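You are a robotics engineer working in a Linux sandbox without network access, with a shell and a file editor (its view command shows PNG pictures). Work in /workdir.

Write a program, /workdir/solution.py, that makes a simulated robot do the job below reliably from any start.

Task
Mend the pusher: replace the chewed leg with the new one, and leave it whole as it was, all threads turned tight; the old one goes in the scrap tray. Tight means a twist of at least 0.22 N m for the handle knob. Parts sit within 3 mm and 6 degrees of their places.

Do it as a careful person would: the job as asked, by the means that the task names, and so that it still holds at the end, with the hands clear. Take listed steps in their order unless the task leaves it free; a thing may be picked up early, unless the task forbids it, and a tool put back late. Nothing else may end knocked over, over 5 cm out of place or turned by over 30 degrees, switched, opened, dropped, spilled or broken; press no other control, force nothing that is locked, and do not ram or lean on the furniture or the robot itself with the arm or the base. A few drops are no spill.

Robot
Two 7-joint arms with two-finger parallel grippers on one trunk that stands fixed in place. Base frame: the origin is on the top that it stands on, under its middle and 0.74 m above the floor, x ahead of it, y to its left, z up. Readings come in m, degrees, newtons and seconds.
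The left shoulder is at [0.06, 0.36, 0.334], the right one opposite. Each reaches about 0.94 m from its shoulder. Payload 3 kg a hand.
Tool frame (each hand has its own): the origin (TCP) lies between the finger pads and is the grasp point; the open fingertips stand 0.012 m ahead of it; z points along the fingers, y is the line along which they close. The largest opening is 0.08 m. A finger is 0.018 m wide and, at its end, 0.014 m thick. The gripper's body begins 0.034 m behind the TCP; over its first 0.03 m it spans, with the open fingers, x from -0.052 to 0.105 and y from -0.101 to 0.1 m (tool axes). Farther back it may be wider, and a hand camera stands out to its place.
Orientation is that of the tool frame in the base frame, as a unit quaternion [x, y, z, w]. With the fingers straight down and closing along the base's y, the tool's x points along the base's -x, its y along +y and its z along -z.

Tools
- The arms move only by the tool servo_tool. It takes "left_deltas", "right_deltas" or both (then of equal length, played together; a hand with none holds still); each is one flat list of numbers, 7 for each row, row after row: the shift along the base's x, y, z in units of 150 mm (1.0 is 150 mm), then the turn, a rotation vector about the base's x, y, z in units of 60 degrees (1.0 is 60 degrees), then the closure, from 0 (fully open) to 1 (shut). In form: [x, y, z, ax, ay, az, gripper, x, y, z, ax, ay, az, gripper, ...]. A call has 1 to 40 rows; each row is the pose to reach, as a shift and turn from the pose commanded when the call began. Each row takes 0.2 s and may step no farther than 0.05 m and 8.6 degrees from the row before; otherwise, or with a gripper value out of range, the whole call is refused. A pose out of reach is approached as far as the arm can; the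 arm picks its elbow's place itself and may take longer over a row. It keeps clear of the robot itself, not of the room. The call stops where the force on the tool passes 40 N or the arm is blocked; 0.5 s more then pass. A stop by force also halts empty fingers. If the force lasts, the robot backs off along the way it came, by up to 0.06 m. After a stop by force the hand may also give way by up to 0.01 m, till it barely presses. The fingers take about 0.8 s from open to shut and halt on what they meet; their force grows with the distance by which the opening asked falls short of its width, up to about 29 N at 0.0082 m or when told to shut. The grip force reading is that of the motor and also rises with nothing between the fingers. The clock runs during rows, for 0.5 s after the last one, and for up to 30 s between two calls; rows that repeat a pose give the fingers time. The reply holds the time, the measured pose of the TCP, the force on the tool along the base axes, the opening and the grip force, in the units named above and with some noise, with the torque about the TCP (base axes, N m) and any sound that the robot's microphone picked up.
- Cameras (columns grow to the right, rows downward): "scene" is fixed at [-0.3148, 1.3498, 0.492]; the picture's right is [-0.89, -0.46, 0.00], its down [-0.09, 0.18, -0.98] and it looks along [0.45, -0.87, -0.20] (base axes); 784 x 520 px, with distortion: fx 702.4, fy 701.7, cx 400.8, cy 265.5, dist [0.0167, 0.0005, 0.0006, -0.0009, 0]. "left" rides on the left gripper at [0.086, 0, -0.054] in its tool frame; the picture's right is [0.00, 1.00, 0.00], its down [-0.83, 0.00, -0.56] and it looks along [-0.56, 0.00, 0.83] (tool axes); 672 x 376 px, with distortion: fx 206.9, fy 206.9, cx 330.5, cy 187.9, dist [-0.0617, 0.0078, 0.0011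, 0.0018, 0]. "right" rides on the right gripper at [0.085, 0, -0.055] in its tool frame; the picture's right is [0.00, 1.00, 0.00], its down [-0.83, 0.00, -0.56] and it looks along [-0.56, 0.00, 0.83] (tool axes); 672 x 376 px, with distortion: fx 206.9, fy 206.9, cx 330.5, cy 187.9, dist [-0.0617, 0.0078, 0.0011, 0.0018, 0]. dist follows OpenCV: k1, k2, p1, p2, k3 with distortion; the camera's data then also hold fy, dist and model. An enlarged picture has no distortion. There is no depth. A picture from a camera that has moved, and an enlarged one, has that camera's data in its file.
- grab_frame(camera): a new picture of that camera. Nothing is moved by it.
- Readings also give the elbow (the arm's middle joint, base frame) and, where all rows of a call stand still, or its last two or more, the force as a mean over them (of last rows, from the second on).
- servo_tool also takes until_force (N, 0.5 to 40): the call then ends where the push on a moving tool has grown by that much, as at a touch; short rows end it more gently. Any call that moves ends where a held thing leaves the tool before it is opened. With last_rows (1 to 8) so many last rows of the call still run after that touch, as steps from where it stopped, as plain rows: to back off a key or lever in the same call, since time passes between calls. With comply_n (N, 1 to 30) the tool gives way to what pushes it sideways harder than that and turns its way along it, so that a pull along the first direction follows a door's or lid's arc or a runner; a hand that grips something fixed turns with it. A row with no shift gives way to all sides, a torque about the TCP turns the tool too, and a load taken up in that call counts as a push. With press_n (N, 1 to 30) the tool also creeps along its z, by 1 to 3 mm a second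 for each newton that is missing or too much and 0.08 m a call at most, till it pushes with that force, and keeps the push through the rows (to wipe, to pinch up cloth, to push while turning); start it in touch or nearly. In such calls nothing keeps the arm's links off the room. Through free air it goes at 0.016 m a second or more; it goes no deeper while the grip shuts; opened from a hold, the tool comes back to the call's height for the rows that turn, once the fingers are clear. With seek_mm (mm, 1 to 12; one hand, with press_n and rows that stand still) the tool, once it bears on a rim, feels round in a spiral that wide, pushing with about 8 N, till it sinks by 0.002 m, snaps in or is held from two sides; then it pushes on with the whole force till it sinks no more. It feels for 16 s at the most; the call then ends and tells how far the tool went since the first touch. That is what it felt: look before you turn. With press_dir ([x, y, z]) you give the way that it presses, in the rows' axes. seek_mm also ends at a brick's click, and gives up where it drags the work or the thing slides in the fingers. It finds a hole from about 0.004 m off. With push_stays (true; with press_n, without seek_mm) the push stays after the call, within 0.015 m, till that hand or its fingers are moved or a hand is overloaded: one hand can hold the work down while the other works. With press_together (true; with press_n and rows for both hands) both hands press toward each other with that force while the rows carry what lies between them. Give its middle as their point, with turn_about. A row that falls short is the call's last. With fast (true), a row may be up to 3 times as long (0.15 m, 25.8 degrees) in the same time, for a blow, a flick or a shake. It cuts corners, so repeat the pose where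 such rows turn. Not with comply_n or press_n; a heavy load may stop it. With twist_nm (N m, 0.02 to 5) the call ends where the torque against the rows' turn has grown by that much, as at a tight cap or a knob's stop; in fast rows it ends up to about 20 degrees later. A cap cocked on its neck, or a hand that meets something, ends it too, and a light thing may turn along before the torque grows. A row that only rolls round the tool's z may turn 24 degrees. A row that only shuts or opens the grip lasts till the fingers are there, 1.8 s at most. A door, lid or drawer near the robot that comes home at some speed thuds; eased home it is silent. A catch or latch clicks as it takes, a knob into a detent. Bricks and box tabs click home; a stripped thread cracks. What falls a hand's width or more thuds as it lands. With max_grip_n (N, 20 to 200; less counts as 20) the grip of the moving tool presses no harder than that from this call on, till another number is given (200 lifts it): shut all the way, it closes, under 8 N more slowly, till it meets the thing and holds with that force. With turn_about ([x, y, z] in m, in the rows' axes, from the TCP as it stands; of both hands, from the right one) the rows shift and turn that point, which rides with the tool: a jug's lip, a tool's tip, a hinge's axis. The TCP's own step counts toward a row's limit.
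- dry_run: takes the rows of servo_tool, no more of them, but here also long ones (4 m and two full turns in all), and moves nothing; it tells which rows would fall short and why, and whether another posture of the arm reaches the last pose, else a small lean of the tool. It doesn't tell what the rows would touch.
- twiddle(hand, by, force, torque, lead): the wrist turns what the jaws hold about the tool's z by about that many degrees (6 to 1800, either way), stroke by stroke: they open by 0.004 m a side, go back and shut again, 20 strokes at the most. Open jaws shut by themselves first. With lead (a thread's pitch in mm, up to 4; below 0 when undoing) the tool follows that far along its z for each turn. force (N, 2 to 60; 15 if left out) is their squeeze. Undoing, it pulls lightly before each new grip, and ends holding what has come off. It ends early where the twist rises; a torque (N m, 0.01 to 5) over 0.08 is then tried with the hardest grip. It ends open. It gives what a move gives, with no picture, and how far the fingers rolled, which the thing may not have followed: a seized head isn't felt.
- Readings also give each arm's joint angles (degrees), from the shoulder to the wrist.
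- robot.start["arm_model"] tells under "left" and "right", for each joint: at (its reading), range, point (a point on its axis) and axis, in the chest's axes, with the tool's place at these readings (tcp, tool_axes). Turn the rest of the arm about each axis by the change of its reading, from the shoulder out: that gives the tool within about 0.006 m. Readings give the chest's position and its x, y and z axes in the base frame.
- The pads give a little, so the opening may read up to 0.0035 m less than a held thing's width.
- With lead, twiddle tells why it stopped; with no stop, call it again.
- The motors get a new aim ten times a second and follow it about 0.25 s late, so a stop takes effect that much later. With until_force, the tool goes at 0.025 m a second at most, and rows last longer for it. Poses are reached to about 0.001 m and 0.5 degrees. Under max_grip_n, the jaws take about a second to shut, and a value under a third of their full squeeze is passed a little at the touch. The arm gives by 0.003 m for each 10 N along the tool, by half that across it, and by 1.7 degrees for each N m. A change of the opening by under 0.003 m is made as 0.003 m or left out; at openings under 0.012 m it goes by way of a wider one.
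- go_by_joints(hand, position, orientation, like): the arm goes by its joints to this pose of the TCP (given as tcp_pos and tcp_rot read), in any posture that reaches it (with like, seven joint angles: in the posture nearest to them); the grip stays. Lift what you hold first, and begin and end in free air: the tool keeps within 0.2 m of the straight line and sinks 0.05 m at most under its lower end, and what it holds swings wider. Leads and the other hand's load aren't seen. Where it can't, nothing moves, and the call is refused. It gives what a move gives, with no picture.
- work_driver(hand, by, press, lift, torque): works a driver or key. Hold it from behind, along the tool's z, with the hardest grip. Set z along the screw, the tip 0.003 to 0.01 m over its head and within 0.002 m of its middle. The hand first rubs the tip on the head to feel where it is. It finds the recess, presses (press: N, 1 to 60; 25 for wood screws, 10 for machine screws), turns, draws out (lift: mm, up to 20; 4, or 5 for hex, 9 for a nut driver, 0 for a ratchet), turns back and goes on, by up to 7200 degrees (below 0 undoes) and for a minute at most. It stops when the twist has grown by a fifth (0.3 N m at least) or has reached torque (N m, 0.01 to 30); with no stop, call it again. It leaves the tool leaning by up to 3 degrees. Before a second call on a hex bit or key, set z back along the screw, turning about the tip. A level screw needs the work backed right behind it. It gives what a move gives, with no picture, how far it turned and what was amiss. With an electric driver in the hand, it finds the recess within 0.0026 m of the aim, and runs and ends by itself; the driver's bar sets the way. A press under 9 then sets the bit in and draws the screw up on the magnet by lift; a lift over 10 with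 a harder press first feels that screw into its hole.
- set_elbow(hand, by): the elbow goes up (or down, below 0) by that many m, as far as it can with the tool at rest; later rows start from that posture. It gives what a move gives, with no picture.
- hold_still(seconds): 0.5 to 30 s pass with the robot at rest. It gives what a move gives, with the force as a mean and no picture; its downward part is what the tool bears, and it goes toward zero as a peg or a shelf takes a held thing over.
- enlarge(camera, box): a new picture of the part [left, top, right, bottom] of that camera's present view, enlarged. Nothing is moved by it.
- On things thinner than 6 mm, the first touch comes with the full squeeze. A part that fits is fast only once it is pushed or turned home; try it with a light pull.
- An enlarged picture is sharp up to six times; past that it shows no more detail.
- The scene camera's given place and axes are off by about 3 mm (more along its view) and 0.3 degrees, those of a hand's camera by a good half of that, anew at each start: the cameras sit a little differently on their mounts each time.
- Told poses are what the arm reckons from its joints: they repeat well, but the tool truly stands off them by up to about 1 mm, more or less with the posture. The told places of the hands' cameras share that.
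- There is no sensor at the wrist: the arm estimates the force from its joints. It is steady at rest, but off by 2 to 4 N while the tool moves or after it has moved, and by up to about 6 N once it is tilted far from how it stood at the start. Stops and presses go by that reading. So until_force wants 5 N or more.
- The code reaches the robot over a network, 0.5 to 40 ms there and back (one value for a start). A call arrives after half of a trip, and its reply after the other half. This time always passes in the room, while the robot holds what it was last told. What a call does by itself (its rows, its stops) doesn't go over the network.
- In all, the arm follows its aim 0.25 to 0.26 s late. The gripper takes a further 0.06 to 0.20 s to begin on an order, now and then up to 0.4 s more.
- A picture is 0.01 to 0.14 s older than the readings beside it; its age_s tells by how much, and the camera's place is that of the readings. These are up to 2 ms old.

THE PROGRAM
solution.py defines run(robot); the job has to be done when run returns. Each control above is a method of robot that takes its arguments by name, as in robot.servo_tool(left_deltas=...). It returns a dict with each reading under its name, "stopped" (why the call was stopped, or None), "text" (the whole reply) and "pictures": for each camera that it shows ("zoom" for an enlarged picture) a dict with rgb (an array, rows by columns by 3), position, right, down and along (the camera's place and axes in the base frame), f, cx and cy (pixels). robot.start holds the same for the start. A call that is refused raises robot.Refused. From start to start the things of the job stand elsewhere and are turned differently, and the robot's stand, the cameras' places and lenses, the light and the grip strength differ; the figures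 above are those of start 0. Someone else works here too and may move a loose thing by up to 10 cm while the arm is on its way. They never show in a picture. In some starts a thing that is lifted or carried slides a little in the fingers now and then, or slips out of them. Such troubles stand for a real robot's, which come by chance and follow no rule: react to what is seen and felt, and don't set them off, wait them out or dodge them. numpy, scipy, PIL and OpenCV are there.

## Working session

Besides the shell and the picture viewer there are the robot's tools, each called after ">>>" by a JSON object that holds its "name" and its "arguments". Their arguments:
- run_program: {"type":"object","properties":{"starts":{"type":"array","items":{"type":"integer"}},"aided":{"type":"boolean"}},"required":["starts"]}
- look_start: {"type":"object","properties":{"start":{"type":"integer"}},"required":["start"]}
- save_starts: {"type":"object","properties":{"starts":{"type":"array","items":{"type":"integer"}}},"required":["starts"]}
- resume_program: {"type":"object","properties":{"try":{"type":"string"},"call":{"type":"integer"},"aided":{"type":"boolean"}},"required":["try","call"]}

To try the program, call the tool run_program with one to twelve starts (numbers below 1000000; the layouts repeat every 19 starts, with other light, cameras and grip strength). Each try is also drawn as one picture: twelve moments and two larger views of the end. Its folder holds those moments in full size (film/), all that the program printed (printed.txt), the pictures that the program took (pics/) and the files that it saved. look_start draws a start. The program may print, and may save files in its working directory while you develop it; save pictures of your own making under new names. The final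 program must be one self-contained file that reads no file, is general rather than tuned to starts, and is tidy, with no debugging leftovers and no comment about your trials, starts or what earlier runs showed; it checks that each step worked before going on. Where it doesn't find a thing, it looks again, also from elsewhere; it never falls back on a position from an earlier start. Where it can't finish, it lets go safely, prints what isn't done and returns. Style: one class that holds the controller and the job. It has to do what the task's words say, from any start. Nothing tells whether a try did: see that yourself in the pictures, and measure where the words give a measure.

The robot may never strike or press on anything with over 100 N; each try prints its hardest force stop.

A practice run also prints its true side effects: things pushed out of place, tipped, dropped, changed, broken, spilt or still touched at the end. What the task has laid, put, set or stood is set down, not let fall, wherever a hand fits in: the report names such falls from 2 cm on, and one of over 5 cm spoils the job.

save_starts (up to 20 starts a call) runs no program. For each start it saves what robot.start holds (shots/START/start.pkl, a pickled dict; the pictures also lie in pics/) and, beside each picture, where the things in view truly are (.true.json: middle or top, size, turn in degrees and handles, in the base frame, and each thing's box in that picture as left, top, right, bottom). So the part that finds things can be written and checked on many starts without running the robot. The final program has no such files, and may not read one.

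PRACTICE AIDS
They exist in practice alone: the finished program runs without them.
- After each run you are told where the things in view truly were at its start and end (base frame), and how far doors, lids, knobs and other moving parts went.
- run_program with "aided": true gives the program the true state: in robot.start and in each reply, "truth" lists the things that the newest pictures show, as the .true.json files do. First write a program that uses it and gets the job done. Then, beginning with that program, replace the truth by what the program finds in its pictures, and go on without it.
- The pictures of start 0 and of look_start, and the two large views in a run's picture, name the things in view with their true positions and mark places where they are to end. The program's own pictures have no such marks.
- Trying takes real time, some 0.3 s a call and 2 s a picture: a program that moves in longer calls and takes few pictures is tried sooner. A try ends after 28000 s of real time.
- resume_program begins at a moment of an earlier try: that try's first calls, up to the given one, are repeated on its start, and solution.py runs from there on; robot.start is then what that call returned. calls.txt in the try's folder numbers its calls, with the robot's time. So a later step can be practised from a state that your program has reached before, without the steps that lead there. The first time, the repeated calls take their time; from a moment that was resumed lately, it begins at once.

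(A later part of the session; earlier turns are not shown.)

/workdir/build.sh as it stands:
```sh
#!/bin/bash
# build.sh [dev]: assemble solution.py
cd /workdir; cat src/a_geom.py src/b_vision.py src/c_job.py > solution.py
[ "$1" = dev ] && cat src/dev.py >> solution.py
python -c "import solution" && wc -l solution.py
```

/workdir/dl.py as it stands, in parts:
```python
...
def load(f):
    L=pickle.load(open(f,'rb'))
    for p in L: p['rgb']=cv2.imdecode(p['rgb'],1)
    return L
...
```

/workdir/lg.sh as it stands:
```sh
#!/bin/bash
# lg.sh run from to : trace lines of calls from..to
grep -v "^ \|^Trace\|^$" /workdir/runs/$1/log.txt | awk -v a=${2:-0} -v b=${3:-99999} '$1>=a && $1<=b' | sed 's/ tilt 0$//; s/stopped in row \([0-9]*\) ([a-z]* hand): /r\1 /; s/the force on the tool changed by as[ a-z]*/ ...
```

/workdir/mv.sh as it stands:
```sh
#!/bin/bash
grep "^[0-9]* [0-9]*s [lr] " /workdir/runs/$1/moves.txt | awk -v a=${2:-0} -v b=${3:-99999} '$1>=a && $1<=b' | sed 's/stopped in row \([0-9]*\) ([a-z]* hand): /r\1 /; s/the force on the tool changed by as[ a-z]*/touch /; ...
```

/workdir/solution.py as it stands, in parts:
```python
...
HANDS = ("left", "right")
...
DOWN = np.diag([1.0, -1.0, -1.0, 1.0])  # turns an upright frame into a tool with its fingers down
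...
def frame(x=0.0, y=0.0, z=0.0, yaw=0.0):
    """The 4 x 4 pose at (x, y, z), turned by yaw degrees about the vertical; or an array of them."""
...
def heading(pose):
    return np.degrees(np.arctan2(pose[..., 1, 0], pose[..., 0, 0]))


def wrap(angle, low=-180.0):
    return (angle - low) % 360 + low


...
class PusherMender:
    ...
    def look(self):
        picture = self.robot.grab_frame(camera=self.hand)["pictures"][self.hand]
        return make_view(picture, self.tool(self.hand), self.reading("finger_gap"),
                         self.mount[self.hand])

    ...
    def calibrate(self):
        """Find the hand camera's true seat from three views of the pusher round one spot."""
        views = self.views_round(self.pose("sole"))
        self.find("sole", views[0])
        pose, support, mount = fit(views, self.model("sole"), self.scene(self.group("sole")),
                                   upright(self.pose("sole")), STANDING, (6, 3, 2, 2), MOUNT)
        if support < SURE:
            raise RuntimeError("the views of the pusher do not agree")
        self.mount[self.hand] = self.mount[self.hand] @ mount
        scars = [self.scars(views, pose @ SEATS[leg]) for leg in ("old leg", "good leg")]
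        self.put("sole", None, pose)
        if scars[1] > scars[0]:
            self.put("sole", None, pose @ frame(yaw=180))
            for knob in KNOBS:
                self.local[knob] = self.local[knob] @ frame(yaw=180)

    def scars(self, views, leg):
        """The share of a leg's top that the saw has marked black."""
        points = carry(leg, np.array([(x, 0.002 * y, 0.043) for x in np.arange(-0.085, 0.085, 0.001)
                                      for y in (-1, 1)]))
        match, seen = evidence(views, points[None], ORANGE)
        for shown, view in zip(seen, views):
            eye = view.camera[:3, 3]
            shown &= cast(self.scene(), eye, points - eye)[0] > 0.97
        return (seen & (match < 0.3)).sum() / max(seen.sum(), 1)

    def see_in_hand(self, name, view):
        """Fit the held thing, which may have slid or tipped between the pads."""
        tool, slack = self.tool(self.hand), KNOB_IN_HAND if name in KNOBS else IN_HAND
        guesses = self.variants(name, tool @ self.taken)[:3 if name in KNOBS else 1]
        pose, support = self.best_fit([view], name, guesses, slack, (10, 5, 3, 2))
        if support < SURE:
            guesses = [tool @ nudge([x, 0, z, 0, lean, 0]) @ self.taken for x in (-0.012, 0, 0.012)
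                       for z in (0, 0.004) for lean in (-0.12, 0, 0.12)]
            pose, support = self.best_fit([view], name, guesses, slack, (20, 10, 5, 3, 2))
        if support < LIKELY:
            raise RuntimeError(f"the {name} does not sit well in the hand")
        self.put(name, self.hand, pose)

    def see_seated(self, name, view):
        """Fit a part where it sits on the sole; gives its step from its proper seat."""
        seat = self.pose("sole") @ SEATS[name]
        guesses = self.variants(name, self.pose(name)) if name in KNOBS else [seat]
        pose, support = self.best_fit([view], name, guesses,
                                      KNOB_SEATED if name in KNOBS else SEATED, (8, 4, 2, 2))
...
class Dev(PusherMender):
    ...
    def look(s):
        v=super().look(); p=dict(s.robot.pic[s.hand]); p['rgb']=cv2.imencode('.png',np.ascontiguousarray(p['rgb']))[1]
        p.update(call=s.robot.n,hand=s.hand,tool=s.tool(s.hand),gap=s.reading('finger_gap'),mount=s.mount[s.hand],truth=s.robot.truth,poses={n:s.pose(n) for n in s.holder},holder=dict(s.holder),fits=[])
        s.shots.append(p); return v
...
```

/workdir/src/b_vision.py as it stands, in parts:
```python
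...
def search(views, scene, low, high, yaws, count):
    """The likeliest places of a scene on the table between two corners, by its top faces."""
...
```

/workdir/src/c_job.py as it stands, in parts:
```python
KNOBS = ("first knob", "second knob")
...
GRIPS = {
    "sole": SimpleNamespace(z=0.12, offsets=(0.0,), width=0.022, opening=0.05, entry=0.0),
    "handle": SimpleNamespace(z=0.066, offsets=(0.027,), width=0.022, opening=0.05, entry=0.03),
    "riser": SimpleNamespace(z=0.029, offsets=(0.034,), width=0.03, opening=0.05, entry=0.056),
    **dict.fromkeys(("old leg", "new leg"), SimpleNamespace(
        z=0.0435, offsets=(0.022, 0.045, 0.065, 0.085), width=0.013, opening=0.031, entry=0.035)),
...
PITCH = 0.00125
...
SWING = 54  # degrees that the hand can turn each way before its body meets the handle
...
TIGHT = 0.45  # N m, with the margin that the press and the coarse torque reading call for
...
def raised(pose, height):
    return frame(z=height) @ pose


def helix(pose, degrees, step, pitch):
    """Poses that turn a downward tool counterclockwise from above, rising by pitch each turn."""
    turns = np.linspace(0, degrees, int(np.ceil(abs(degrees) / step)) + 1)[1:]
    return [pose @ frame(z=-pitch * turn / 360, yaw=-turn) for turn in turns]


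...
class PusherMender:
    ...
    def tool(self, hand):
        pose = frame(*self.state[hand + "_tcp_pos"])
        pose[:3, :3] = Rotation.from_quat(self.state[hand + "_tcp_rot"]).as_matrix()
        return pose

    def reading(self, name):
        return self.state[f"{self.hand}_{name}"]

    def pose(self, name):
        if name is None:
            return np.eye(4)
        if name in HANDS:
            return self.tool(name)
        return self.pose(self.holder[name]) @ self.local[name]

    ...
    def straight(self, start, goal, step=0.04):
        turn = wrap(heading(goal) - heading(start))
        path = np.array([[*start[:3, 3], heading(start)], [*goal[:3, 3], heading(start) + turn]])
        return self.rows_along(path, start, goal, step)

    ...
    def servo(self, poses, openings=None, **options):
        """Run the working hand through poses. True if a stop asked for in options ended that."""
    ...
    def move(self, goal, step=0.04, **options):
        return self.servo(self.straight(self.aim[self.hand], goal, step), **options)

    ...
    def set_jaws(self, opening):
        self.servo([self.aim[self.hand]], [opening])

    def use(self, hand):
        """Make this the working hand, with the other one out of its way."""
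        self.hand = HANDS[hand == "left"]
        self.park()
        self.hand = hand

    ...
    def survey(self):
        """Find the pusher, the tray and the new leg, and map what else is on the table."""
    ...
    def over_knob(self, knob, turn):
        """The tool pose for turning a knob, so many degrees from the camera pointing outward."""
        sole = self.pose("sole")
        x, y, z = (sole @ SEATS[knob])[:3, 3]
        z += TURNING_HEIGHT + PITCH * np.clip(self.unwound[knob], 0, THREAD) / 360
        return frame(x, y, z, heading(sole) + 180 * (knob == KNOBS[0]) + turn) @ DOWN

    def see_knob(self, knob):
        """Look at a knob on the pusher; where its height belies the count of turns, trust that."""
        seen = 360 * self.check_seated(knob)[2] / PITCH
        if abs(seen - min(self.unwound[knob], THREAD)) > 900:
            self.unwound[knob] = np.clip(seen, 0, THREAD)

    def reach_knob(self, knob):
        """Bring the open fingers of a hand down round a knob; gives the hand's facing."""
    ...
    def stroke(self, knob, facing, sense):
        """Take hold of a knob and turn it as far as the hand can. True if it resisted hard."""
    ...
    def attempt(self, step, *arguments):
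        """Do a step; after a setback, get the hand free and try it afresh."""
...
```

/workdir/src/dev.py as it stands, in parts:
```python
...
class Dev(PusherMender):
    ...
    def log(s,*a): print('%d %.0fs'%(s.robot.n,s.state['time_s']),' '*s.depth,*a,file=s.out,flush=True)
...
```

```bash
cd /workdir; n=$(grep "SETBACK" runs/031_start1/log.txt | head -1 | cut -d' ' -f1); ./lg.sh 031_start1 $((n-8)) $((n+12)); echo; ./lg.sh 031_start14 305 320; echo; ./lg.sh 031_start42 550 575
```

```text
364 520s   fit sole/None n1 sup 0.90 d -0.3 0.3 -0.1 | 0.0 0.0 -0.2 err 0.1 0.2 -0.6 -0.3
364 520s   fit new leg/sole n1 sup 0.92 d 0.2 -0.2 -1.3 | 0.0 -0.4 -0.1 err 0.2 0.4 -1.9 -0.4
364 520s  > assemble riser r
365 520s   < choose riser sole right cost 3.5 goal [0.264 0.138] -116
365 520s   > pick riser r
368 526s    fit riser/None n1 sup 0.88 d 0.6 -0.0 -0.3 | 0.0 -0.0 -0.1 err 1.5 0.4 -0.3 -0.2
370 527s    stop: r6 touch [0.1641 0.1494 0.0382] F [-0.4, -0.7, 2.6] Tz 0.04
370 528s   SETBACK the fingers landed on the riser
370 528s  > recover  r
371 530s  > assemble riser r
372 530s   < choose riser sole right cost 3.5 goal [0.264 0.138] -116
372 530s   > pick riser r
375 531s    fit riser/None n1 sup 0.01 d 2.0 1.3 0.3 | -0.0 0.0 -1.7 err -89.2 -15.5 0.0 -3.9
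375 531s    fit riser/None n3 sup 0.80 d 93.6 13.8 0.5 | 0.0 0.0 1.6 err 2.0 -0.4 0.2 -0.6
375 531s   SETBACK the riser is not where it was
375 531s  > recover  r
376 533s  > assemble riser r
377 533s   < choose riser sole right cost 4.4 goal [0.264 0.138] -116
377 533s   > pick riser r
380 539s    fit riser/None n1 sup 0.81 d -1.1 0.2 -0.4 | -0.0 0.0 0.0 err 0.8 -0.2 -0.2 -0.5

305 444s  > assemble new leg r
309 450s   < choose new leg sole left cost 9.1 goal [0.242 0.141] -40
309 450s   > pick new leg l
313 458s    fit new leg/None n2 sup 0.90 d -0.3 0.5 0.2 | -0.0 0.0 179.6 err 0.5 1.4 -0.9 0.4
313 458s   SETBACK the new leg is not where it was
313 458s  > recover  l
314 460s  > assemble new leg l
314 460s   < choose new leg sole None
315 460s   < choose new leg left cost 5.2 goal [ 0.26 -0.06] -75
315 460s   > pick new leg l
318 462s    fit new leg/None n2 sup 0.90 d 0.0 -0.0 0.1 | 0.0 -0.0 -0.0 err 0.6 1.4 -0.8 0.4

551 742s     stop: r2 the torque grew by the amount asked; th [0.4409 0.0877 0.0858] F [1.4, -0.6, 0.9] Tz -0.08
552 744s    < firm_turn second knob [1.5057 1.    ] gap 0.0462 0.2 z 0.0936 q [  28   30   21  118  -18   35 -130]
552 744s    < stroke second knob u -110 rise 0.4 (-0.4) yaw 65.7 turned -2 True gap 0.0462
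553 744s    fit sole/None n1 sup 0.83 d 0.6 1.5 0.4 | 0.0 -0.0 -0.7 err 1.0 0.9 -0.3 -0.3
553 744s    fit second knob/sole n3 sup 0.87 d 0.1 -0.1 0.0 | -0.0 0.0 2.0 err -2.4 0.5 1.2 -0.0
554 745s  > assemble first knob r
555 745s   < choose first knob sole right cost 21.6 goal [0.28 0.2 ] 64
555 745s   > pick first knob r
558 752s    fit first knob/None n3 sup 0.45 d 6.7 2.8 0.0 | 0.0 -0.0 -17.4 err -13.9 -11.3 -0.5 35.1
558 752s    fit first knob/None n9 sup 0.93 d 25.3 9.0 0.2 | -0.0 0.0 16.5 err 1.7 -0.9 -0.3 -3.0
558 752s   SETBACK the first knob is not where it was
558 752s  > recover  r
559 753s  > assemble first knob r
560 753s   < choose first knob sole right cost 16.0 goal [0.28 0.2 ] 51
560 753s   > pick first knob r
563 757s    fit first knob/None n3 sup 0.87 d 1.2 1.7 -0.2 | 0.0 -0.0 6.3 err 3.0 0.4 -0.5 3.3
565 758s    stop: r6 touch [0.3344 0.2245 0.0321] F [-2.7, 0.0, 0.6] Tz -0.2
565 760s   SETBACK the fingers landed on the first knob
565 760s  > recover  r
566 761s  > assemble first knob r
567 761s   < choose first knob sole right cost 14.6 goal [0.28 0.2 ] 57
567 761s   > pick first knob r
571 769s    fit first knob/None n3 sup 0.76 d -3.1 -0.9 -0.2 | -0.0 -0.0 -3.5 err -0.1 -0.5 -0.6 -0.1
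574 773s    < grasp first knob None gap 0.0333 31.2 z 0.0263 q [  61   43    4  104   -5   33 -169]
```

```bash
cd /workdir && for s in 3 7; do n=$(grep "SETBACK" runs/031_start$s/log.txt | head -1 | cut -d' ' -f1); ./lg.sh 031_start$s $((n-8)) $((n+10));  ./mv.sh 031_start$s $((n-3)) $((n+2)); echo; done; ./lg.sh 031_start14 528 541
```

```text
275 420s  > take_off riser l
276 420s   < choose riser left cost 3.7 goal [ 0.44 -0.06] -98
276 420s   > pick riser l
279 424s    fit sole/None n1 sup 0.88 d -0.2 0.2 -0.3 | 0.0 -0.0 0.0 err 0.7 -0.6 -0.5 -0.5
279 424s    fit riser/sole n1 sup 0.86 d 0.2 -0.0 -0.5 | 0.0 -0.2 0.1 err 0.9 -0.6 -0.4 -0.4
282 428s    < grasp riser None gap 0.0297 43.8 z 0.0563 q [ 66  11   5 159  -6  10 -20]
283 428s    stop: r8 the held thing left the tool; the comman [0.1747 0.0003 0.1068] F [-0.5, -0.1, 1.7] Tz -0.07
283 430s   SETBACK the riser slipped out of the fingers
283 430s  > recover  l
285 432s  > take_off riser l
285 432s  > scrap old leg l
286 432s   < choose old leg tray left cost 4.7 goal [0.41  0.142] 55
286 432s   > pick old leg l
289 438s    fit sole/None n1 sup 0.37 d -0.2 -0.1 0.5 | -0.0 -0.1 -0.0 err 0.3 0.3 0.0 -0.5
289 438s    fit old leg/sole n1 sup 0.86 d -0.8 -0.4 -1.9 | 0.0 0.4 -0.0 err -0.5 -0.4 -1.8 -0.5
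289 438s    < scars  0.1853
291 440s    stop: r2 touch [ 0.1391 -0.0945  0.0661] F [-0.5, -0.1, 1.3] Tz 0.01
291 441s   SETBACK the fingers landed on the old leg
291 441s  > recover  l
292 442s  > scrap old leg l
293 442s   < choose old leg tray left cost 4.7 goal [0.41  0.142] 55
293 442s   > pick old leg l
280 425s l n2 1.1s to [ 0.1747 -0.0001 0.0816] 82.6 err [-0.2 0.1 0.5] [-0.2 0. -0. ] gap 0.0497 F [1.2, 0.4, 1.7] Tz 0.0 q [ 61 6 11 160 -5 14 -21] {} 
281 427s l n5 1.5s to [ 0.1747 -0.0001 0.0566] 82.6 err [ 0.5 -0.5 0.3] [-0.2 0. -0.1] gap 0.0497 F [-0.6, -0.7, 3.6] Tz 0.02 q [ 66 11 5 159 -6 10 -20] {'until_force': 9} 
282 428s l n1 1.2s to [ 0.1745 -0. 0.0565] 82.6 err [ 0.3 -0.3 0.2] [-0.1 0. -0. ] gap 0.0297 F [0.4, -0.8, 3.5] Tz -0.02 q [ 66 11 5 159 -6 10 -20] {} 
283 430s l n8 1.8s to [0.1745 0.0001 0.1125] 82.6 err [0.3 0.2 5.7] [-0.1 0. -0.1] gap 0.0 F [-0.5, -0.1, 1.7] Tz -0.07 q [ 64 0 8 160 0 19 -24] {} r8 the held thing left the tool; the commanded pose is now the measured one
284 431s l n1 1.1s to [0.1747 0.0003 0.1068] 82.7 err [-0. -0. 0.1] [-0. 0. -0.] gap 0.0455 F [-0.5, -0.4, 1.7] Tz -0.07 q [ 64 1 8 160 -1 19 -24] {} 
285 432s l n3 1.1s to [0.1747 0.0003 0.2 ] 82.7 err [ 0.3 -0.6 -0.1] [-0. -0.2 -0. ] gap 0.0455 F [-0.1, -0.1, 0.9] Tz -0.09 q [ 65 -17 8 159 4 38 -28] {} 

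265 403s  > take_off handle l
266 403s   < choose handle left cost 2.1 goal [0.44 0.24] -148
266 403s   > pick handle l
269 406s    fit sole/None n1 sup 0.94 d 0.3 0.2 1.6 | -0.0 -0.0 0.4 err 0.8 0.6 -0.2 -0.5
269 406s    fit handle/sole n1 sup 0.86 d 0.4 0.1 0.3 | -0.0 -0.4 0.1 err -0.0 0.3 0.6 -0.4
272 410s    < grasp handle None gap 0.0218 35.0 z 0.1211 q [ 72  11  -5 141   2  28 -52]
273 410s    stop: r4 the held thing left the tool; the comman [ 0.2496 -0.0821  0.1512] F [1.5, -0.7, 0.9] Tz -0.07
273 411s   SETBACK the handle slipped out of the fingers
273 411s  > recover  l
275 413s  > take_off handle l
275 413s  > take_off riser l
276 413s   < choose riser left cost 16.6 goal [0.46 0.3 ] -133
276 413s   > pick riser l
279 415s    fit sole/None n1 sup 0.33 d -0.6 0.2 0.2 | 0.0 -0.0 -0.0 err 0.2 0.8 0.1 -0.5
279 415s    fit riser/sole n1 sup 0.15 d 0.2 3.9 4.8 | -0.0 -0.0 2.1 err -0.4 4.2 5.3 1.6
279 415s   SETBACK the riser is not on the pusher
279 415s  > recover  l
280 416s  > take_off riser l
281 416s   < choose riser left cost 16.6 goal [0.46 0.3 ] -133
281 416s   > pick riser l
270 407s l n2 1.1s to [ 0.2495 -0.0824 0.1456] 62.6 err [0.9 0.2 0.4] [ 0.1 0.1 -0. ] gap 0.05 F [0.9, 0.8, 0.6] Tz -0.05 q [ 68 7 -1 141 0 32 -51] {} 
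271 408s l n5 1.5s to [ 0.2495 -0.0824 0.1206] 62.6 err [ 0.1 0.2 -0.6] [ 0.1 0.1 -0. ] gap 0.05 F [0.8, 0.0, 0.2] Tz 0.07 q [ 72 11 -5 141 2 28 -52] {'until_force': 9} 
272 410s l n1 1.7s to [ 0.2496 -0.0824 0.1208] 62.6 err [ 0.3 0.2 -0.3] [-0.1 0.1 -0. ] gap 0.0218 F [0.6, 0.4, 0.4] Tz 0.04 q [ 72 11 -5 141 2 28 -52] {} 
273 411s l n4 1.2s to [ 0.2497 -0.0823 0.1509] 62.7 err [ 0.2 -0.2 -0.3] [-0. -0. -0.] gap 0.0 F [1.5, -0.7, 0.9] Tz -0.07 q [ 71 7 -4 141 1 32 -51] {} r4 the held thing left the tool; the commanded pose is now the measured one
274 412s l n1 1.1s to [ 0.2496 -0.0821 0.1512] 62.7 err [-0. 0. 0.1] [ 0. 0. -0.] gap 0.0462 F [1.3, -0.6, 0.9] Tz -0.06 q [ 71 7 -4 141 1 32 -51] {} 
275 413s l n2 0.9s to [ 0.2496 -0.0821 0.2 ] 62.7 err [ 0. -0.4 0.4] [ 0. 0. -0.] gap 0.0462 F [0.0, -0.4, 0.4] Tz -0.02 q [ 71 0 -4 140 0 40 -51] {} 

528 722s    fit sole/None n1 sup 0.77 d -1.3 1.2 0.1 | -0.0 -0.0 0.5 err -1.7 -0.2 -0.7 -0.1
528 722s    fit second knob/sole n3 sup 0.84 d -0.0 -0.0 -0.0 | 0.0 -0.0 0.4 err 0.0 0.4 0.8 0.5
529 723s  > assemble first knob r
530 723s   < choose first knob sole right cost 22.0 goal [0.185 0.226] -32
530 723s   > pick first knob r
533 725s    fit first knob/None n3 sup 0.78 d 0.8 0.9 0.4 | -0.0 0.0 -0.7 err -0.6 0.4 -0.1 -1.0
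536 730s    < grasp first knob None gap 0.0332 43.6 z 0.0268 q [  45   46   20  102  -25   37 -128]
538 731s    fit first knob/right n3 sup 0.79 d 0.7 0.2 0.1 | 0.0 -0.0 -0.3 err 0.1 0.9 0.8 -1.5
539 731s   < choose first knob sole right cost 22.1 goal [0.185 0.226] -34
539 731s   > insert first knob r
540 731s    dry: (row 10: the arm would meet the robot's body; short by 0.005 m and 0.0 degrees; no clear posture reaches the last pose from here; it 
540 731s   SETBACK the right hand has no way to [0.18 0.23 0.11]
540 731s  > recover  r
```

```bash
cd /workdir && cat > stall.py <<'E'
import sys,pickle,glob,re,numpy as np
for r in sorted(glob.glob('runs/%s_*'%sys.argv[1])):
    S=pickle.load(open(r+'/log.pkl','rb')); L=open(r+'/log.txt').read().split('\n')
    for knob in ('second knob','first knob'):
        ev=[(int(l.split()[0]),l) for l in L if '< stroke '+knob in l and re.search('turned -',l) and int(l.split(' u ')[1].split()[0])<200]
        if not ev: continue
        def tr(s):
            T=s['truth']; so=[t for t in T if t['name']=='pusher sole'][0]; p=s['poses'][knob][:2,3]
            k=min([t for t in T if t['name']=='handle knob'],key=lambda t:np.linalg.norm(t['centre'][:2]-p)); return k['yaw']-so['yaw'],so['yaw']
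        out=[]
        for c,l in ev:
            a=[s for s in S if s['call']<c]; b=[s for s in S if s['call']>c]
            if not b: continue
            a,b=tr(a[-1]),tr(b[0]); w=lambda x:(x+180)%360-180
            out.append('%s%s:%.0f/%.0f'%(l.split('turned -')[1].split()[0],'*' if 'True' in l else '',-w(b[0]-a[0]),-w(b[1]-a[1])))
        g=[l for l in L if '< grasp' in l][0].split('gap')[1].split()[1]
        print(r[9:],knob[0],g,' '.join(out))
E
python stall.py 031; python stall.py 029
```

```text
start1 s 40.3 72:72/-0 72:74/-0 18*:19/-1 3*:6/-3 1*:3/-2
start1 f 40.3 72:74/-0 71:71/-0 3*:3/-0 8*:2/5
start10 s 38.9 72:74/-0 68*:66/-0 6*:7/-1
start10 f 38.9 72:71/1 65*:65/1 19*:10/8 9*:2/7 8*:1/6 8*:-0/7 7*:-0/7 2*:-0/1 9*:3/5
start12 s 36.7 72:73/-0 61*:62/-1 10*:10/-0 3*:3/-1
start12 f 36.7 72:74/-0 66*:66/-0 11*:8/4 5*:-0/3
start14 s 43.9 72:72/-0 71:72/-0 3*:3/-0 3*:3/-1
start16 s 38.0 72:72/-0 49*:51/-1 9*:10/-0 2*:3/-3 1*:2/-2 7*:-0/5 1*:1/-1 1*:-0/-0
start16 f 38.0 72:72/-0 72:73/-1 71:66/5 12*:8/5 9*:1/6 2*:-0/1 4*:1/3
start17 s 38.1 72:72/-0 70*:70/-0 17*:19/-1 6*:4/-0
start17 f 38.1 72:72/-0 65*:67/-1 3*:-1/2
start37 s 38.6 72:75/-1 68*:71/-1 2*:5/-3
start37 f 38.6 72:71/1 66*:66/2 20*:13/6 7*:-0/7 5*:-0/5 3*:-0/3 8*:1/6 5*:-0/5 6*:1/6
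start42 s 30.4 72:72/-0 61*:63/-1 9*:2/6 12*:2/9 10*:1/10 50*:9/8 1*:1/-0 2*:-0/1
start42 f 30.4 72:73/-0 72:72/-0 16*:17/-1 1*:3/-2
start8 s 35.4 72:72/-0 69*:71/-1 16*:8/8 3*:1/-1 2*:1/-1
start8 f 35.4 72:72/1 66*:65/-0 2*:2/1
start9 s 39.3 72:74/-0 60*:63/-2 3*:3/-0
start9 f 39.3 72:72/-0 69*:69/-2 7*:8/-0 2*:4/-2
```

```bash
cd /workdir && cat ed.py && cp src/c_job.py tmp/c_job_031.py && cat > tmp/e10.py <<'E'

class Exp(Dev):
    lean=0
    def firm_turn(self, knob, sense):
        start, press = self.aim[self.hand], float(min(18, 0.56 * self.reading("grip_force")))
        inward=self.pose("sole")[:3,0]*(1 if knob==KNOBS[0] else -1)
        way=inward*np.sin(np.radians(self.lean))+(0,0,-np.cos(np.radians(self.lean)))
        o=dict(press_n=press,press_dir=way.tolist())
        self.servo([start] * 6, **o)
        F=np.array(self.reading('contact_force')); self.log('F lat %.1f z %.1f'%(F@inward,F[2]))
        aim, stop = self.aim[self.hand], {"twist_nm": TIGHT} if sense < 0 else {}
        stopped = self.servo(helix(aim, 72 * sense, 4, 0), **o, **stop)
        end = self.tool(self.hand)
        with suppress(RuntimeError):
            self.servo([end, raised(end, 0.008)], [GRIPS[knob].opening] * 2)
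        self.aim[self.hand] = self.tool(self.hand)
        self.F=F@inward
        return abs(wrap(heading(end) - heading(aim))), stopped
    def let_go(self,knob):
        if not self.opening[self.hand]: self.set_jaws(GRIPS[knob].opening)
        try: self.see_knob(knob)
        except RuntimeError: self.see_knob(knob)
    def rel(s,knob):
        T=s.robot.truth; so=[t for t in T if t['name']=='pusher sole'][0]; p=s.pose(knob)[:2,3]
        k=min([t for t in T if t['name']=='handle knob'],key=lambda t:np.linalg.norm(t['centre'][:2]-p)); return np.array([wrap(k['yaw']-so['yaw']),so['yaw']])
    def mend(s):
        s.survey()
        for hand in (s.hand, HANDS[s.hand == "left"]):
            s.use(hand); s.attempt(s.calibrate)
        for knob,leans in zip(KNOBS,((0,0,0,14,14),(14,14,14,-10))):
            f=s.reach_knob(knob); r0=s.rel(knob); out=[]
            def note(tag):
                nonlocal r0
                s.let_go(knob); r=s.rel(knob); out.append('%s %.0f/%.0f'%(tag,r[0],wrap(r[1]-r0[1]))); r0=r
            out.append('init %.0f'%r0[0])
            s.lean=14; s.stroke(knob,f,1); note('undo')
            # no press
            for k in range(2):
                lobe = heading(s.pose(knob)) + 90 - heading(s.over_knob(knob, f + SWING))
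                skip = max(0, (-lobe + 6) % 36 - 6)
                aim, start = s.aim[s.hand], s.over_knob(knob, f + (SWING - skip))
                level = frame(*start[:3, 3], heading(aim)) @ DOWN
                rows = s.straight(aim, level) + helix(level, wrap(heading(start) - heading(aim)), 22, 0)
                s.servo(rows + rows[-1:], [GRIPS[knob].opening] * len(rows) + [0])
                a=(66,14)[k]; s.servo(helix(start,-a,4,PITCH)); s.local[knob]=s.local[knob]@frame(yaw=-a); s.unwound[knob]-=a
                note('free')
            for s.lean in leans:
                r=s.stroke(knob,f,-1); note('L%d%s(%.0fN)'%(s.lean,'*'*r,s.F))
            print(knob[0],s.hand[0],f,' '.join(out),flush=True)
            s.move(raised(s.aim[s.hand],0.06))
def run(robot):
    m=Exp(robot)
    try: m.mend()
    except Exception: m.log(traceback.format_exc()); print('FAILED',traceback.format_exc()[-300:])
    pickle.dump(m.shots,open('log.pkl','wb'))
E
./build.sh dev && cat tmp/e10.py >> solution.py && python -c "import solution"
```

```text
def sub(s,a,b):
    assert s.count(a)==1,(s.count(a),a); return s.replace(a,b)
def cut(s,a,b,new):
    assert s.count(a)==1,(s.count(a),a)
    i=s.index(a); j=s.index(b,i); return s[:i]+new+s[j:]
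1360 solution.py
```

>>> {"name": "run_program", "arguments": {"starts": [10,12,16,8], "aided": true}}

```text
start 10: the program ran to its end; ended at 192 s after 123 calls; force stops 0; side effects: none; picture: runs/032_start10/film.png
truly, at the start (base frame, m): pusher sole middle [0.227, 0.073, 0.039], turned -117.0 degrees; leg middle [0.193, -0.094, 0.022], turned 173.0 degrees; leg middle [0.243, 0.065, 0.022], turned 63.0 degrees; riser middle [0.227, 0.073, 0.041], turned -117.0 degrees; pusher handle middle [0.227, 0.073, 0.092], turned -117.0 degrees; handle knob middle [0.272, 0.16, 0.076], turned -117.0 degrees; handle knob middle [0.182, -0.015, 0.076], turned -117.0 degrees; chewed leg middle [0.212, 0.081, 0.022], turned -117.0 degrees; scrap top [0.301, -0.27, 0.004], turned -166.0 degrees; pusher leaflet middle [0.562, 0.125, 0.133], turned -94.0 degrees; scrap tray middle [0.301, -0.27, 0.015], turned -166.0 degrees; clamp knob middle [0.45, 0.402, 0.013], turned -70.0 degrees; clamp knob middle [0.45, 0.477, 0.013], turned -90.0 degrees; feather middle [0.358, 0.418, 0.008], turned -90.0 degrees; feather middle [0.359, 0.466, 0.008], turned -93.0 degrees
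truly, at the end (base frame, m): pusher sole middle [0.219, 0.09, 0.039], turned -118.0 degrees; leg middle [0.193, -0.094, 0.022], turned 173.0 degrees; leg middle [0.235, 0.081, 0.022], turned 62.0 degrees; riser middle [0.219, 0.09, 0.041], turned -118.0 degrees; pusher handle middle [0.219, 0.09, 0.092], turned -118.0 degrees; handle knob middle [0.264, 0.176, 0.076], turned -155.0 degrees; handle knob middle [0.172, 0.003, 0.076], turned -159.0 degrees; chewed leg middle [0.203, 0.098, 0.022], turned -118.0 degrees; scrap top [0.301, -0.27, 0.004], turned -166.0 degrees; scrap tray middle [0.301, -0.27, 0.015], turned -166.0 degrees; pusher leaflet middle [0.562, 0.125, 0.133], turned -94.0 degrees; feather middle [0.276, 0.607, 0.008], turned -93.0 degrees; feather middle [0.358, 0.605, 0.008], turned -88.0 degrees; feather middle [0.275, 0.417, 0.008], turned -88.0 degrees
f r 180 init 0 undo 72/0 free 6/0 free -8/0 L0*(7N) -31/-2 L0*(8N) -33/-4 L0*(7N) -34/-2 L14*(0N) -36/2 L14*(1N) -36/0
s r 0 init 0 undo 72/1 free 6/-1 free -10/0 L14*(-8N) -27/1 L14*(-8N) -33/2 L14*(-11N) -41/1 L-10*(-3N) -41/1

start 12: the program ran to its end; ended at 192 s after 126 calls; force stops 0; side effects: none; picture: runs/032_start12/film.png
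truly, at the start (base frame, m): pusher sole middle [0.253, 0.115, 0.039], turned -150.0 degrees; leg middle [0.283, -0.266, 0.022], turned 170.0 degrees; leg middle [0.262, 0.1, 0.022], turned 30.0 degrees; riser middle [0.253, 0.115, 0.041], turned -150.0 degrees; pusher handle middle [0.253, 0.115, 0.092], turned -150.0 degrees; handle knob middle [0.337, 0.164, 0.076], turned -150.0 degrees; handle knob middle [0.168, 0.066, 0.076], turned -150.0 degrees; chewed leg middle [0.244, 0.131, 0.022], turned -150.0 degrees; scrap top [0.271, -0.133, 0.004], turned 4.0 degrees; pusher leaflet middle [0.545, -0.018, 0.133], turned -89.0 degrees; clamp knob middle [0.4, 0.427, 0.013], turned -90.0 degrees; spacer middle [0.395, 0.495, 0.014], turned -90.0 degrees; spacer middle [0.395, 0.555, 0.014], turned -90.0 degrees; clamp knob middle [0.4, 0.352, 0.013], turned -70.0 degrees; feather middle [0.308, 0.461, 0.008], turned -89.0 degrees; feather middle [0.309, 0.509, 0.008], turned -92.0 degrees
truly, at the end (base frame, m): pusher sole middle [0.242, 0.147, 0.039], turned -160.0 degrees; leg middle [0.283, -0.266, 0.022], turned 170.0 degrees; leg middle [0.249, 0.13, 0.022], turned 20.0 degrees; riser middle [0.242, 0.147, 0.041], turned -160.0 degrees; pusher handle middle [0.242, 0.147, 0.092], turned -160.0 degrees; handle knob middle [0.333, 0.181, 0.076], turned 161.0 degrees; handle knob middle [0.15, 0.113, 0.076], turned 162.0 degrees; chewed leg middle [0.236, 0.163, 0.022], turned -160.0 degrees; scrap top [0.271, -0.133, 0.004], turned 4.0 degrees; feather middle [0.225, 0.367, 0.008], turned -88.0 degrees; scrap tray middle [0.271, -0.133, 0.015], turned 4.0 degrees; feather middle [0.308, 0.368, 0.008], turned -90.0 degrees; feather middle [0.226, 0.415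, 0.008], turned -91.0 degrees; feather middle [0.309, 0.416, 0.008], turned -93.0 degrees; clamp knob middle [0.4, 0.352, 0.013], turned -70.0 degrees; feather middle [0.225, 0.46, 0.008], turned -87.0 degrees
f r 180 init 0 undo 72/0 free 6/0 free -8/0 L0*(8N) -23/0 L0*(9N) -26/1 L0*(7N) -34/-14 L14*(6N) -37/2 L14*(5N) -40/0
s r 180 init 0 undo 73/-1 free 6/0 free -8/0 L14*(-6N) -24/1 L14*(-6N) -32/0 L14*(-9N) -36/0 L-10*(-4N) -38/1

start 16: the program ran to its end; ended at 197 s after 126 calls; force stops 0; side effects: none; picture: runs/032_start16/film.png
truly, at the start (base frame, m): pusher sole middle [0.361, 0.12, 0.039], turned -96.0 degrees; leg middle [0.288, -0.356, 0.022], turned 55.0 degrees; leg middle [0.378, 0.118, 0.022], turned 84.0 degrees; riser middle [0.361, 0.12, 0.041], turned -96.0 degrees; pusher handle middle [0.361, 0.12, 0.092], turned -96.0 degrees; handle knob middle [0.37, 0.216, 0.076], turned -96.0 degrees; handle knob middle [0.351, 0.021, 0.076], turned -96.0 degrees; chewed leg middle [0.343, 0.122, 0.022], turned -96.0 degrees; pusher leaflet middle [0.559, -0.104, 0.133], turned -89.0 degrees; clamp knob middle [0.45, 0.377, 0.013], turned -90.0 degrees; spacer middle [0.445, 0.445, 0.014], turned -90.0 degrees; clamp knob middle [0.45, 0.302, 0.013], turned -70.0 degrees; spacer middle [0.445, 0.505, 0.014], turned -90.0 degrees; feather middle [0.359, 0.366, 0.008], turned -93.0 degrees; feather middle [0.358, 0.411, 0.008], turned -89.0 degrees; feather middle [0.358, 0.318, 0.008], turned -90.0 degrees
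truly, at the end (base frame, m): pusher sole middle [0.318, 0.139, 0.039], turned -107.0 degrees; leg middle [0.335, 0.134, 0.022], turned 73.0 degrees; riser middle [0.318, 0.139, 0.041], turned -107.0 degrees; pusher handle middle [0.318, 0.139, 0.092], turned -107.0 degrees; handle knob middle [0.346, 0.233, 0.076], turned -143.0 degrees; handle knob middle [0.289, 0.045, 0.076], turned -145.0 degrees; chewed leg middle [0.301, 0.144, 0.022], turned -107.0 degrees; scrap tray middle [0.271, -0.144, 0.015], turned 0.0 degrees; feather middle [0.275, 0.317, 0.008], turned -88.0 degrees; pusher leaflet middle [0.559, -0.104, 0.133], turned -89.0 degrees; feather middle [0.358, 0.318, 0.008], turned -90.0 degrees; clamp knob middle [0.45, 0.302, 0.013], turned -70.0 degrees; feather middle [0.275, 0.365, 0.008], turned -91.0 degrees; feather middle [0.359, 0.366, 0.008], turned -93.0 degrees; feather middle [0.275, 0.41, 0.008], turned -87.0 degrees; clamp knob middle [0.45, 0.377, 0.013], turned -90.0 degrees
f r 180 init 0 undo 72/0 free 6/0 free -8/0 L0*(5N) -33/-7 L0*(6N) -33/-7 L0*(7N) -33/-5 L14*(-0N) -35/1 L14*(2N) -36/1
s r 0 init 0 undo 72/0 free 6/0 free -8/-1 L14*(-6N) -24/1 L14*(-9N) -29/1 L14*(-11N) -35/2 L-10*(-1N) -38/3

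start 8: the program ran to its end; ended at 191 s after 124 calls; force stops 0; side effects: none; picture: runs/032_start8/film.png
truly, at the start (base frame, m): pusher sole middle [0.336, 0.096, 0.039], turned -52.0 degrees; leg middle [0.275, -0.233, 0.022], turned -96.0 degrees; leg middle [0.35, 0.107, 0.022], turned 128.0 degrees; riser middle [0.336, 0.096, 0.041], turned -52.0 degrees; pusher handle middle [0.336, 0.096, 0.092], turned -52.0 degrees; handle knob middle [0.275, 0.172, 0.076], turned -52.0 degrees; handle knob middle [0.397, 0.019, 0.076], turned -52.0 degrees; chewed leg middle [0.322, 0.085, 0.022], turned -52.0 degrees; scrap top [0.405, -0.22, 0.004], turned -90.0 degrees; pusher leaflet middle [0.566, 0.002, 0.133], turned -88.0 degrees; clamp knob middle [0.4, 0.352, 0.013], turned -70.0 degrees; clamp knob middle [0.4, 0.427, 0.013], turned -90.0 degrees; scrap tray middle [0.405, -0.22, 0.015], turned -90.0 degrees; feather middle [0.308, 0.368, 0.008], turned -90.0 degrees; spacer middle [0.395, 0.495, 0.014], turned -90.0 degrees; feather middle [0.309, 0.416, 0.008], turned -93.0 degrees
truly, at the end (base frame, m): pusher sole middle [0.342, 0.106, 0.039], turned -51.0 degrees; leg middle [0.275, -0.233, 0.022], turned -96.0 degrees; leg middle [0.356, 0.117, 0.022], turned 129.0 degrees; riser middle [0.342, 0.106, 0.041], turned -51.0 degrees; pusher handle middle [0.342, 0.106, 0.092], turned -51.0 degrees; handle knob middle [0.281, 0.182, 0.076], turned -88.0 degrees; handle knob middle [0.404, 0.029, 0.076], turned -88.0 degrees; chewed leg middle [0.329, 0.096, 0.022], turned -52.0 degrees; scrap top [0.405, -0.22, 0.004], turned -90.0 degrees; pusher leaflet middle [0.566, 0.002, 0.133], turned -88.0 degrees; scrap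 tray middle [0.405, -0.22, 0.015], turned -90.0 degrees; clamp knob middle [0.4, 0.352, 0.013], turned -70.0 degrees; feather middle [0.308, 0.368, 0.008], turned -90.0 degrees; feather middle [0.225, 0.367, 0.008], turned -88.0 degrees; feather middle [0.309, 0.416, 0.008], turned -93.0 degrees; clamp knob middle [0.4, 0.427, 0.013], turned -90.0 degrees
f r 180 init 0 undo 73/0 free 6/0 free -8/0 L0*(4N) -25/0 L0*(8N) -30/1 L0*(6N) -31/0 L14*(1N) -34/0 L14*(0N) -37/1
s r 0 init 0 undo 72/0 free 5/0 free -9/0 L14*(-8N) -32/1 L14*(-6N) -35/0 L14*(-7N) -36/0 L-10*(1N) -37/-2
```

```bash
cd /workdir && python - <<'E'
s=open('tmp/e10.py').read()
i=s.index("        for knob,leans"); j=s.index("def run(robot)")
s=s[:i]+'''        for knob in KNOBS:
            f=s.reach_knob(knob)
            s.lean=14; s.stroke(knob,f,1); s.let_go(knob)
            def grip():
                lobe = heading(s.pose(knob)) + 90 - heading(s.over_knob(knob, f + SWING))
                skip = max(0, (-lobe + 6) % 36 - 6)
                aim, start = s.aim[s.hand], s.over_knob(knob, f + (SWING - skip))
                level = frame(*start[:3, 3], heading(aim)) @ DOWN
                rows = s.straight(aim, level) + helix(level, wrap(heading(start) - heading(aim)), 22, 0)
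                s.servo(rows + rows[-1:], [GRIPS[knob].opening] * len(rows) + [0])
            def sweep(steps,tag,**o):
                out=[]; s.look(); r0=s.rel(knob)
                for a in steps:
                    rows=helix(s.aim[s.hand],-a,4,0) if a else [s.aim[s.hand]]*4
                    s.servo(rows+rows[-1:]*3,**o); tz=s.reading('ft_torque')[2]; snd=s.state['text']
                    s.look(); r=s.rel(knob); out.append('%.0f/%.0f:%.2f%s'%(r[0],wrap(r[1]-r0[1]),tz,' CRACK' if 'crack' in snd else ''))
                    if abs(wrap(r[1]-r0[1]))>9: break
                print(knob[0],tag,' '.join(out),flush=True)
                end=s.tool(s.hand)
                with suppress(RuntimeError): s.servo([end, raised(end, 0.008*bool(o))], [GRIPS[knob].opening] * 2)
                s.aim[s.hand]=s.tool(s.hand); s.let_go(knob)
            inward=s.pose("sole")[:3,0]*(1 if knob==KNOBS[0] else -1)
            way=inward*np.sin(np.radians(17))+(0,0,-np.cos(np.radians(17)))
            grip(); sweep([36],'pre')
            if knob==KNOBS[0]:
                grip(); sweep([12,12,6]+[5]*9,'free')
                grip(); sweep([0]+[4]*12,'press',press_n=18.0,press_dir=way.tolist())
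            else:
                grip(); sweep([0,12,12,6]+[5]*12,'press',press_n=18.0,press_dir=way.tolist())
            s.move(raised(s.aim[s.hand],0.06))
'''+s[j:]
open('tmp/e11.py','w').write(s)
E
./build.sh dev && cat tmp/e11.py >> solution.py && python -c "import solution"
```

```text
1360 solution.py
```

>>> {"name": "run_program", "arguments": {"starts": [10,12,8], "aided": true}}

```text
start 10: the program ran to its end; ended at 190 s after 170 calls; force stops 0; side effects: none; picture: runs/033_start10/film.png
truly, at the start (base frame, m): pusher sole middle [0.227, 0.073, 0.039], turned -117.0 degrees; leg middle [0.193, -0.094, 0.022], turned 173.0 degrees; leg middle [0.243, 0.065, 0.022], turned 63.0 degrees; riser middle [0.227, 0.073, 0.041], turned -117.0 degrees; pusher handle middle [0.227, 0.073, 0.092], turned -117.0 degrees; handle knob middle [0.272, 0.16, 0.076], turned -117.0 degrees; handle knob middle [0.182, -0.015, 0.076], turned -117.0 degrees; chewed leg middle [0.212, 0.081, 0.022], turned -117.0 degrees; scrap top [0.301, -0.27, 0.004], turned -166.0 degrees; pusher leaflet middle [0.562, 0.125, 0.133], turned -94.0 degrees; scrap tray middle [0.301, -0.27, 0.015], turned -166.0 degrees; clamp knob middle [0.45, 0.402, 0.013], turned -70.0 degrees; clamp knob middle [0.45, 0.477, 0.013], turned -90.0 degrees; feather middle [0.358, 0.418, 0.008], turned -90.0 degrees; feather middle [0.359, 0.466, 0.008], turned -93.0 degrees
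truly, at the end (base frame, m): pusher sole middle [0.207, 0.088, 0.039], turned -135.0 degrees; leg middle [0.193, -0.094, 0.022], turned 173.0 degrees; leg middle [0.22, 0.076, 0.022], turned 45.0 degrees; riser middle [0.207, 0.088, 0.041], turned -135.0 degrees; pusher handle middle [0.207, 0.088, 0.092], turned -136.0 degrees; handle knob middle [0.276, 0.157, 0.076], turned -174.0 degrees; handle knob middle [0.136, 0.02, 0.076], turned -178.0 degrees; chewed leg middle [0.194, 0.101, 0.022], turned -135.0 degrees; scrap top [0.301, -0.27, 0.004], turned -166.0 degrees; scrap tray middle [0.301, -0.27, 0.015], turned -166.0 degrees; pusher leaflet middle [0.562, 0.125, 0.133], turned -94.0 degrees; feather middle [0.276, 0.607, 0.008], turned -93.0 degrees; feather middle [0.275, 0.417, 0.008], turned -88.0 degrees; feather middle [0.358, 0.605, 0.008], turned -88.0 degrees
f pre 35/0:-0.05
f free 24/0:-0.09 12/0:-0.02 6/0:0.02 1/0:0.08 -4/0:0.03 -9/0:0.13 -14/0:0.15 -19/0:0.15 -22/-1:0.22 -26/-2:0.21 -27/-6:-0.01 -27/-11:0.01
f press -27/0:0.09 -29/-1:0.32 -33/-1:0.33 -34/-4:0.42 -37/-4:0.46 -38/-4:0.42 -37/-5:0.47 -37/-5:0.44 -38/-5:0.33 -38/-5:0.55 -38/-5:0.39 -38/-5:0.31 -39/-5:0.21
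s pre 36/0:-0.01
s press 35/0:-0.12 22/0:-0.05 11/0:-0.03 6/-1:0.06 1/-1:0.02 -4/-1:0.01 -9/-1:-0.01 -14/-1:0.12 -18/-1:0.11 -23/-1:0.35 -27/-1:0.32 -31/-1:0.34 -36/-1:0.45 -40/-1:0.53 -43/-1:0.61 -43/-2:0.48

start 12: the program ran to its end; ended at 130 s after 104 calls; force stops 0; side effects: none; picture: runs/033_start12/film.png
truly, at the start (base frame, m): pusher sole middle [0.253, 0.115, 0.039], turned -150.0 degrees; leg middle [0.283, -0.266, 0.022], turned 170.0 degrees; leg middle [0.262, 0.1, 0.022], turned 30.0 degrees; riser middle [0.253, 0.115, 0.041], turned -150.0 degrees; pusher handle middle [0.253, 0.115, 0.092], turned -150.0 degrees; handle knob middle [0.337, 0.164, 0.076], turned -150.0 degrees; handle knob middle [0.168, 0.066, 0.076], turned -150.0 degrees; chewed leg middle [0.244, 0.131, 0.022], turned -150.0 degrees; scrap top [0.271, -0.133, 0.004], turned 4.0 degrees; pusher leaflet middle [0.545, -0.018, 0.133], turned -89.0 degrees; clamp knob middle [0.4, 0.427, 0.013], turned -90.0 degrees; spacer middle [0.395, 0.495, 0.014], turned -90.0 degrees; spacer middle [0.395, 0.555, 0.014], turned -90.0 degrees; clamp knob middle [0.4, 0.352, 0.013], turned -70.0 degrees; feather middle [0.308, 0.461, 0.008], turned -89.0 degrees; feather middle [0.309, 0.509, 0.008], turned -92.0 degrees
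truly, at the end (base frame, m): pusher sole middle [0.237, 0.156, 0.039], turned -173.0 degrees; leg middle [0.283, -0.266, 0.022], turned 170.0 degrees; leg middle [0.239, 0.138, 0.022], turned 7.0 degrees; riser middle [0.237, 0.156, 0.041], turned -173.0 degrees; pusher handle middle [0.237, 0.156, 0.092], turned -173.0 degrees; handle knob middle [0.334, 0.168, 0.076], turned 150.0 degrees; handle knob middle [0.139, 0.144, 0.076], turned -173.0 degrees; chewed leg middle [0.235, 0.173, 0.022], turned -173.0 degrees; scrap top [0.271, -0.133, 0.004], turned 4.0 degrees; clamp knob middle [0.4, 0.352, 0.013], turned -70.0 degrees; feather middle [0.308, 0.368, 0.008], turned -90.0 degrees; feather middle [0.225, 0.367, 0.008], turned -88.0 degrees; feather middle [0.309, 0.416, 0.008], turned -93.0 degrees; pusher leaflet middle [0.545, -0.018, 0.133], turned -89.0 degrees; clamp knob middle [0.4, 0.427, 0.013], turned -90.0 degrees; feather middle [0.226, 0.415, 0.008], turned -91.0 degrees
f pre 36/0:-0.18
f free 23/0:-0.08 11/0:0.01 5/0:-0.11 0/0:-0.12 -3/-1:-0.03 -9/0:0.01 -13/-1:0.10 -18/-1:0.12 -23/-1:0.22 -26/-3:0.05 -25/-8:0.11 -26/-13:0.22
f press -27/1:-0.02 -30/1:0.30 -33/1:0.47 -34/-3:0.33 -35/-5:0.43 -35/-9:0.09 -37/-10:0.57
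FAILED ated(knob)[2] / PITCH
                 ~~~~~~~~~~~~~~~~~^^^^^^
  File "solution.py", line 871, in check_seated
    self.find("sole", view)
    ~~~~~~~~~^^^^^^^^^^^^^^
  File "solution.py", line 738, in find
    raise RuntimeError(f"the {name} is out of sight")
RuntimeError: the sole is out of sight

start 8: the program ran to its end; ended at 196 s after 170 calls; force stops 0; side effects: none; picture: runs/033_start8/film.png
truly, at the start (base frame, m): pusher sole middle [0.336, 0.096, 0.039], turned -52.0 degrees; leg middle [0.275, -0.233, 0.022], turned -96.0 degrees; leg middle [0.35, 0.107, 0.022], turned 128.0 degrees; riser middle [0.336, 0.096, 0.041], turned -52.0 degrees; pusher handle middle [0.336, 0.096, 0.092], turned -52.0 degrees; handle knob middle [0.275, 0.172, 0.076], turned -52.0 degrees; handle knob middle [0.397, 0.019, 0.076], turned -52.0 degrees; chewed leg middle [0.322, 0.085, 0.022], turned -52.0 degrees; scrap top [0.405, -0.22, 0.004], turned -90.0 degrees; pusher leaflet middle [0.566, 0.002, 0.133], turned -88.0 degrees; clamp knob middle [0.4, 0.352, 0.013], turned -70.0 degrees; clamp knob middle [0.4, 0.427, 0.013], turned -90.0 degrees; scrap tray middle [0.405, -0.22, 0.015], turned -90.0 degrees; feather middle [0.308, 0.368, 0.008], turned -90.0 degrees; spacer middle [0.395, 0.495, 0.014], turned -90.0 degrees; feather middle [0.309, 0.416, 0.008], turned -93.0 degrees
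truly, at the end (base frame, m): pusher sole middle [0.32, 0.09, 0.039], turned -67.0 degrees; leg middle [0.275, -0.233, 0.022], turned -96.0 degrees; leg middle [0.337, 0.097, 0.022], turned 113.0 degrees; riser middle [0.32, 0.09, 0.041], turned -67.0 degrees; pusher handle middle [0.32, 0.09, 0.092], turned -67.0 degrees; handle knob middle [0.282, 0.18, 0.076], turned -111.0 degrees; handle knob middle [0.358, -0.001, 0.076], turned -107.0 degrees; chewed leg middle [0.304, 0.083, 0.022], turned -67.0 degrees; scrap top [0.405, -0.22, 0.004], turned -90.0 degrees; pusher leaflet middle [0.566, 0.002, 0.133], turned -88.0 degrees; scrap tray middle [0.405, -0.22, 0.015], turned -90.0 degrees; clamp knob middle [0.4, 0.352, 0.013], turned -70.0 degrees; feather middle [0.308, 0.368, 0.008], turned -90.0 degrees; feather middle [0.225, 0.367, 0.008], turned -88.0 degrees; feather middle [0.309, 0.416, 0.008], turned -93.0 degrees; feather board leaflet middle [0.594, 0.72, 0.133], turned -90.0 degrees
f pre 36/0:0.01
f free 24/0:-0.04 12/0:-0.02 6/0:0.05 1/0:0.03 -4/0:0.15 -9/0:0.08 -14/0:0.13 -19/0:0.10 -24/0:0.25 -27/-2:0.27 -28/-6:0.01 -29/-10:-0.06
f press -29/0:0.03 -30/0:0.39 -32/-1:0.52 -36/-1:0.66 -37/-1:0.55 -37/-1:0.45 -38/-1:0.55 -40/-3:0.56 -43/-3:0.60 -43/-4:0.57 -43/-4:0.44 -43/-5:0.26 -43/-5:0.33
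s pre 35/0:0.03
s press 35/0:0.12 23/0:0.10 11/0:0.06 5/0:0.06 0/0:0.02 -5/0:0.02 -10/0:-0.02 -15/0:0.08 -19/0:0.11 -24/0:0.30 -28/0:0.32 -33/0:0.37 -36/-1:0.54 -39/-1:0.56 -39/-1:0.37 -40/-1:0.28
```

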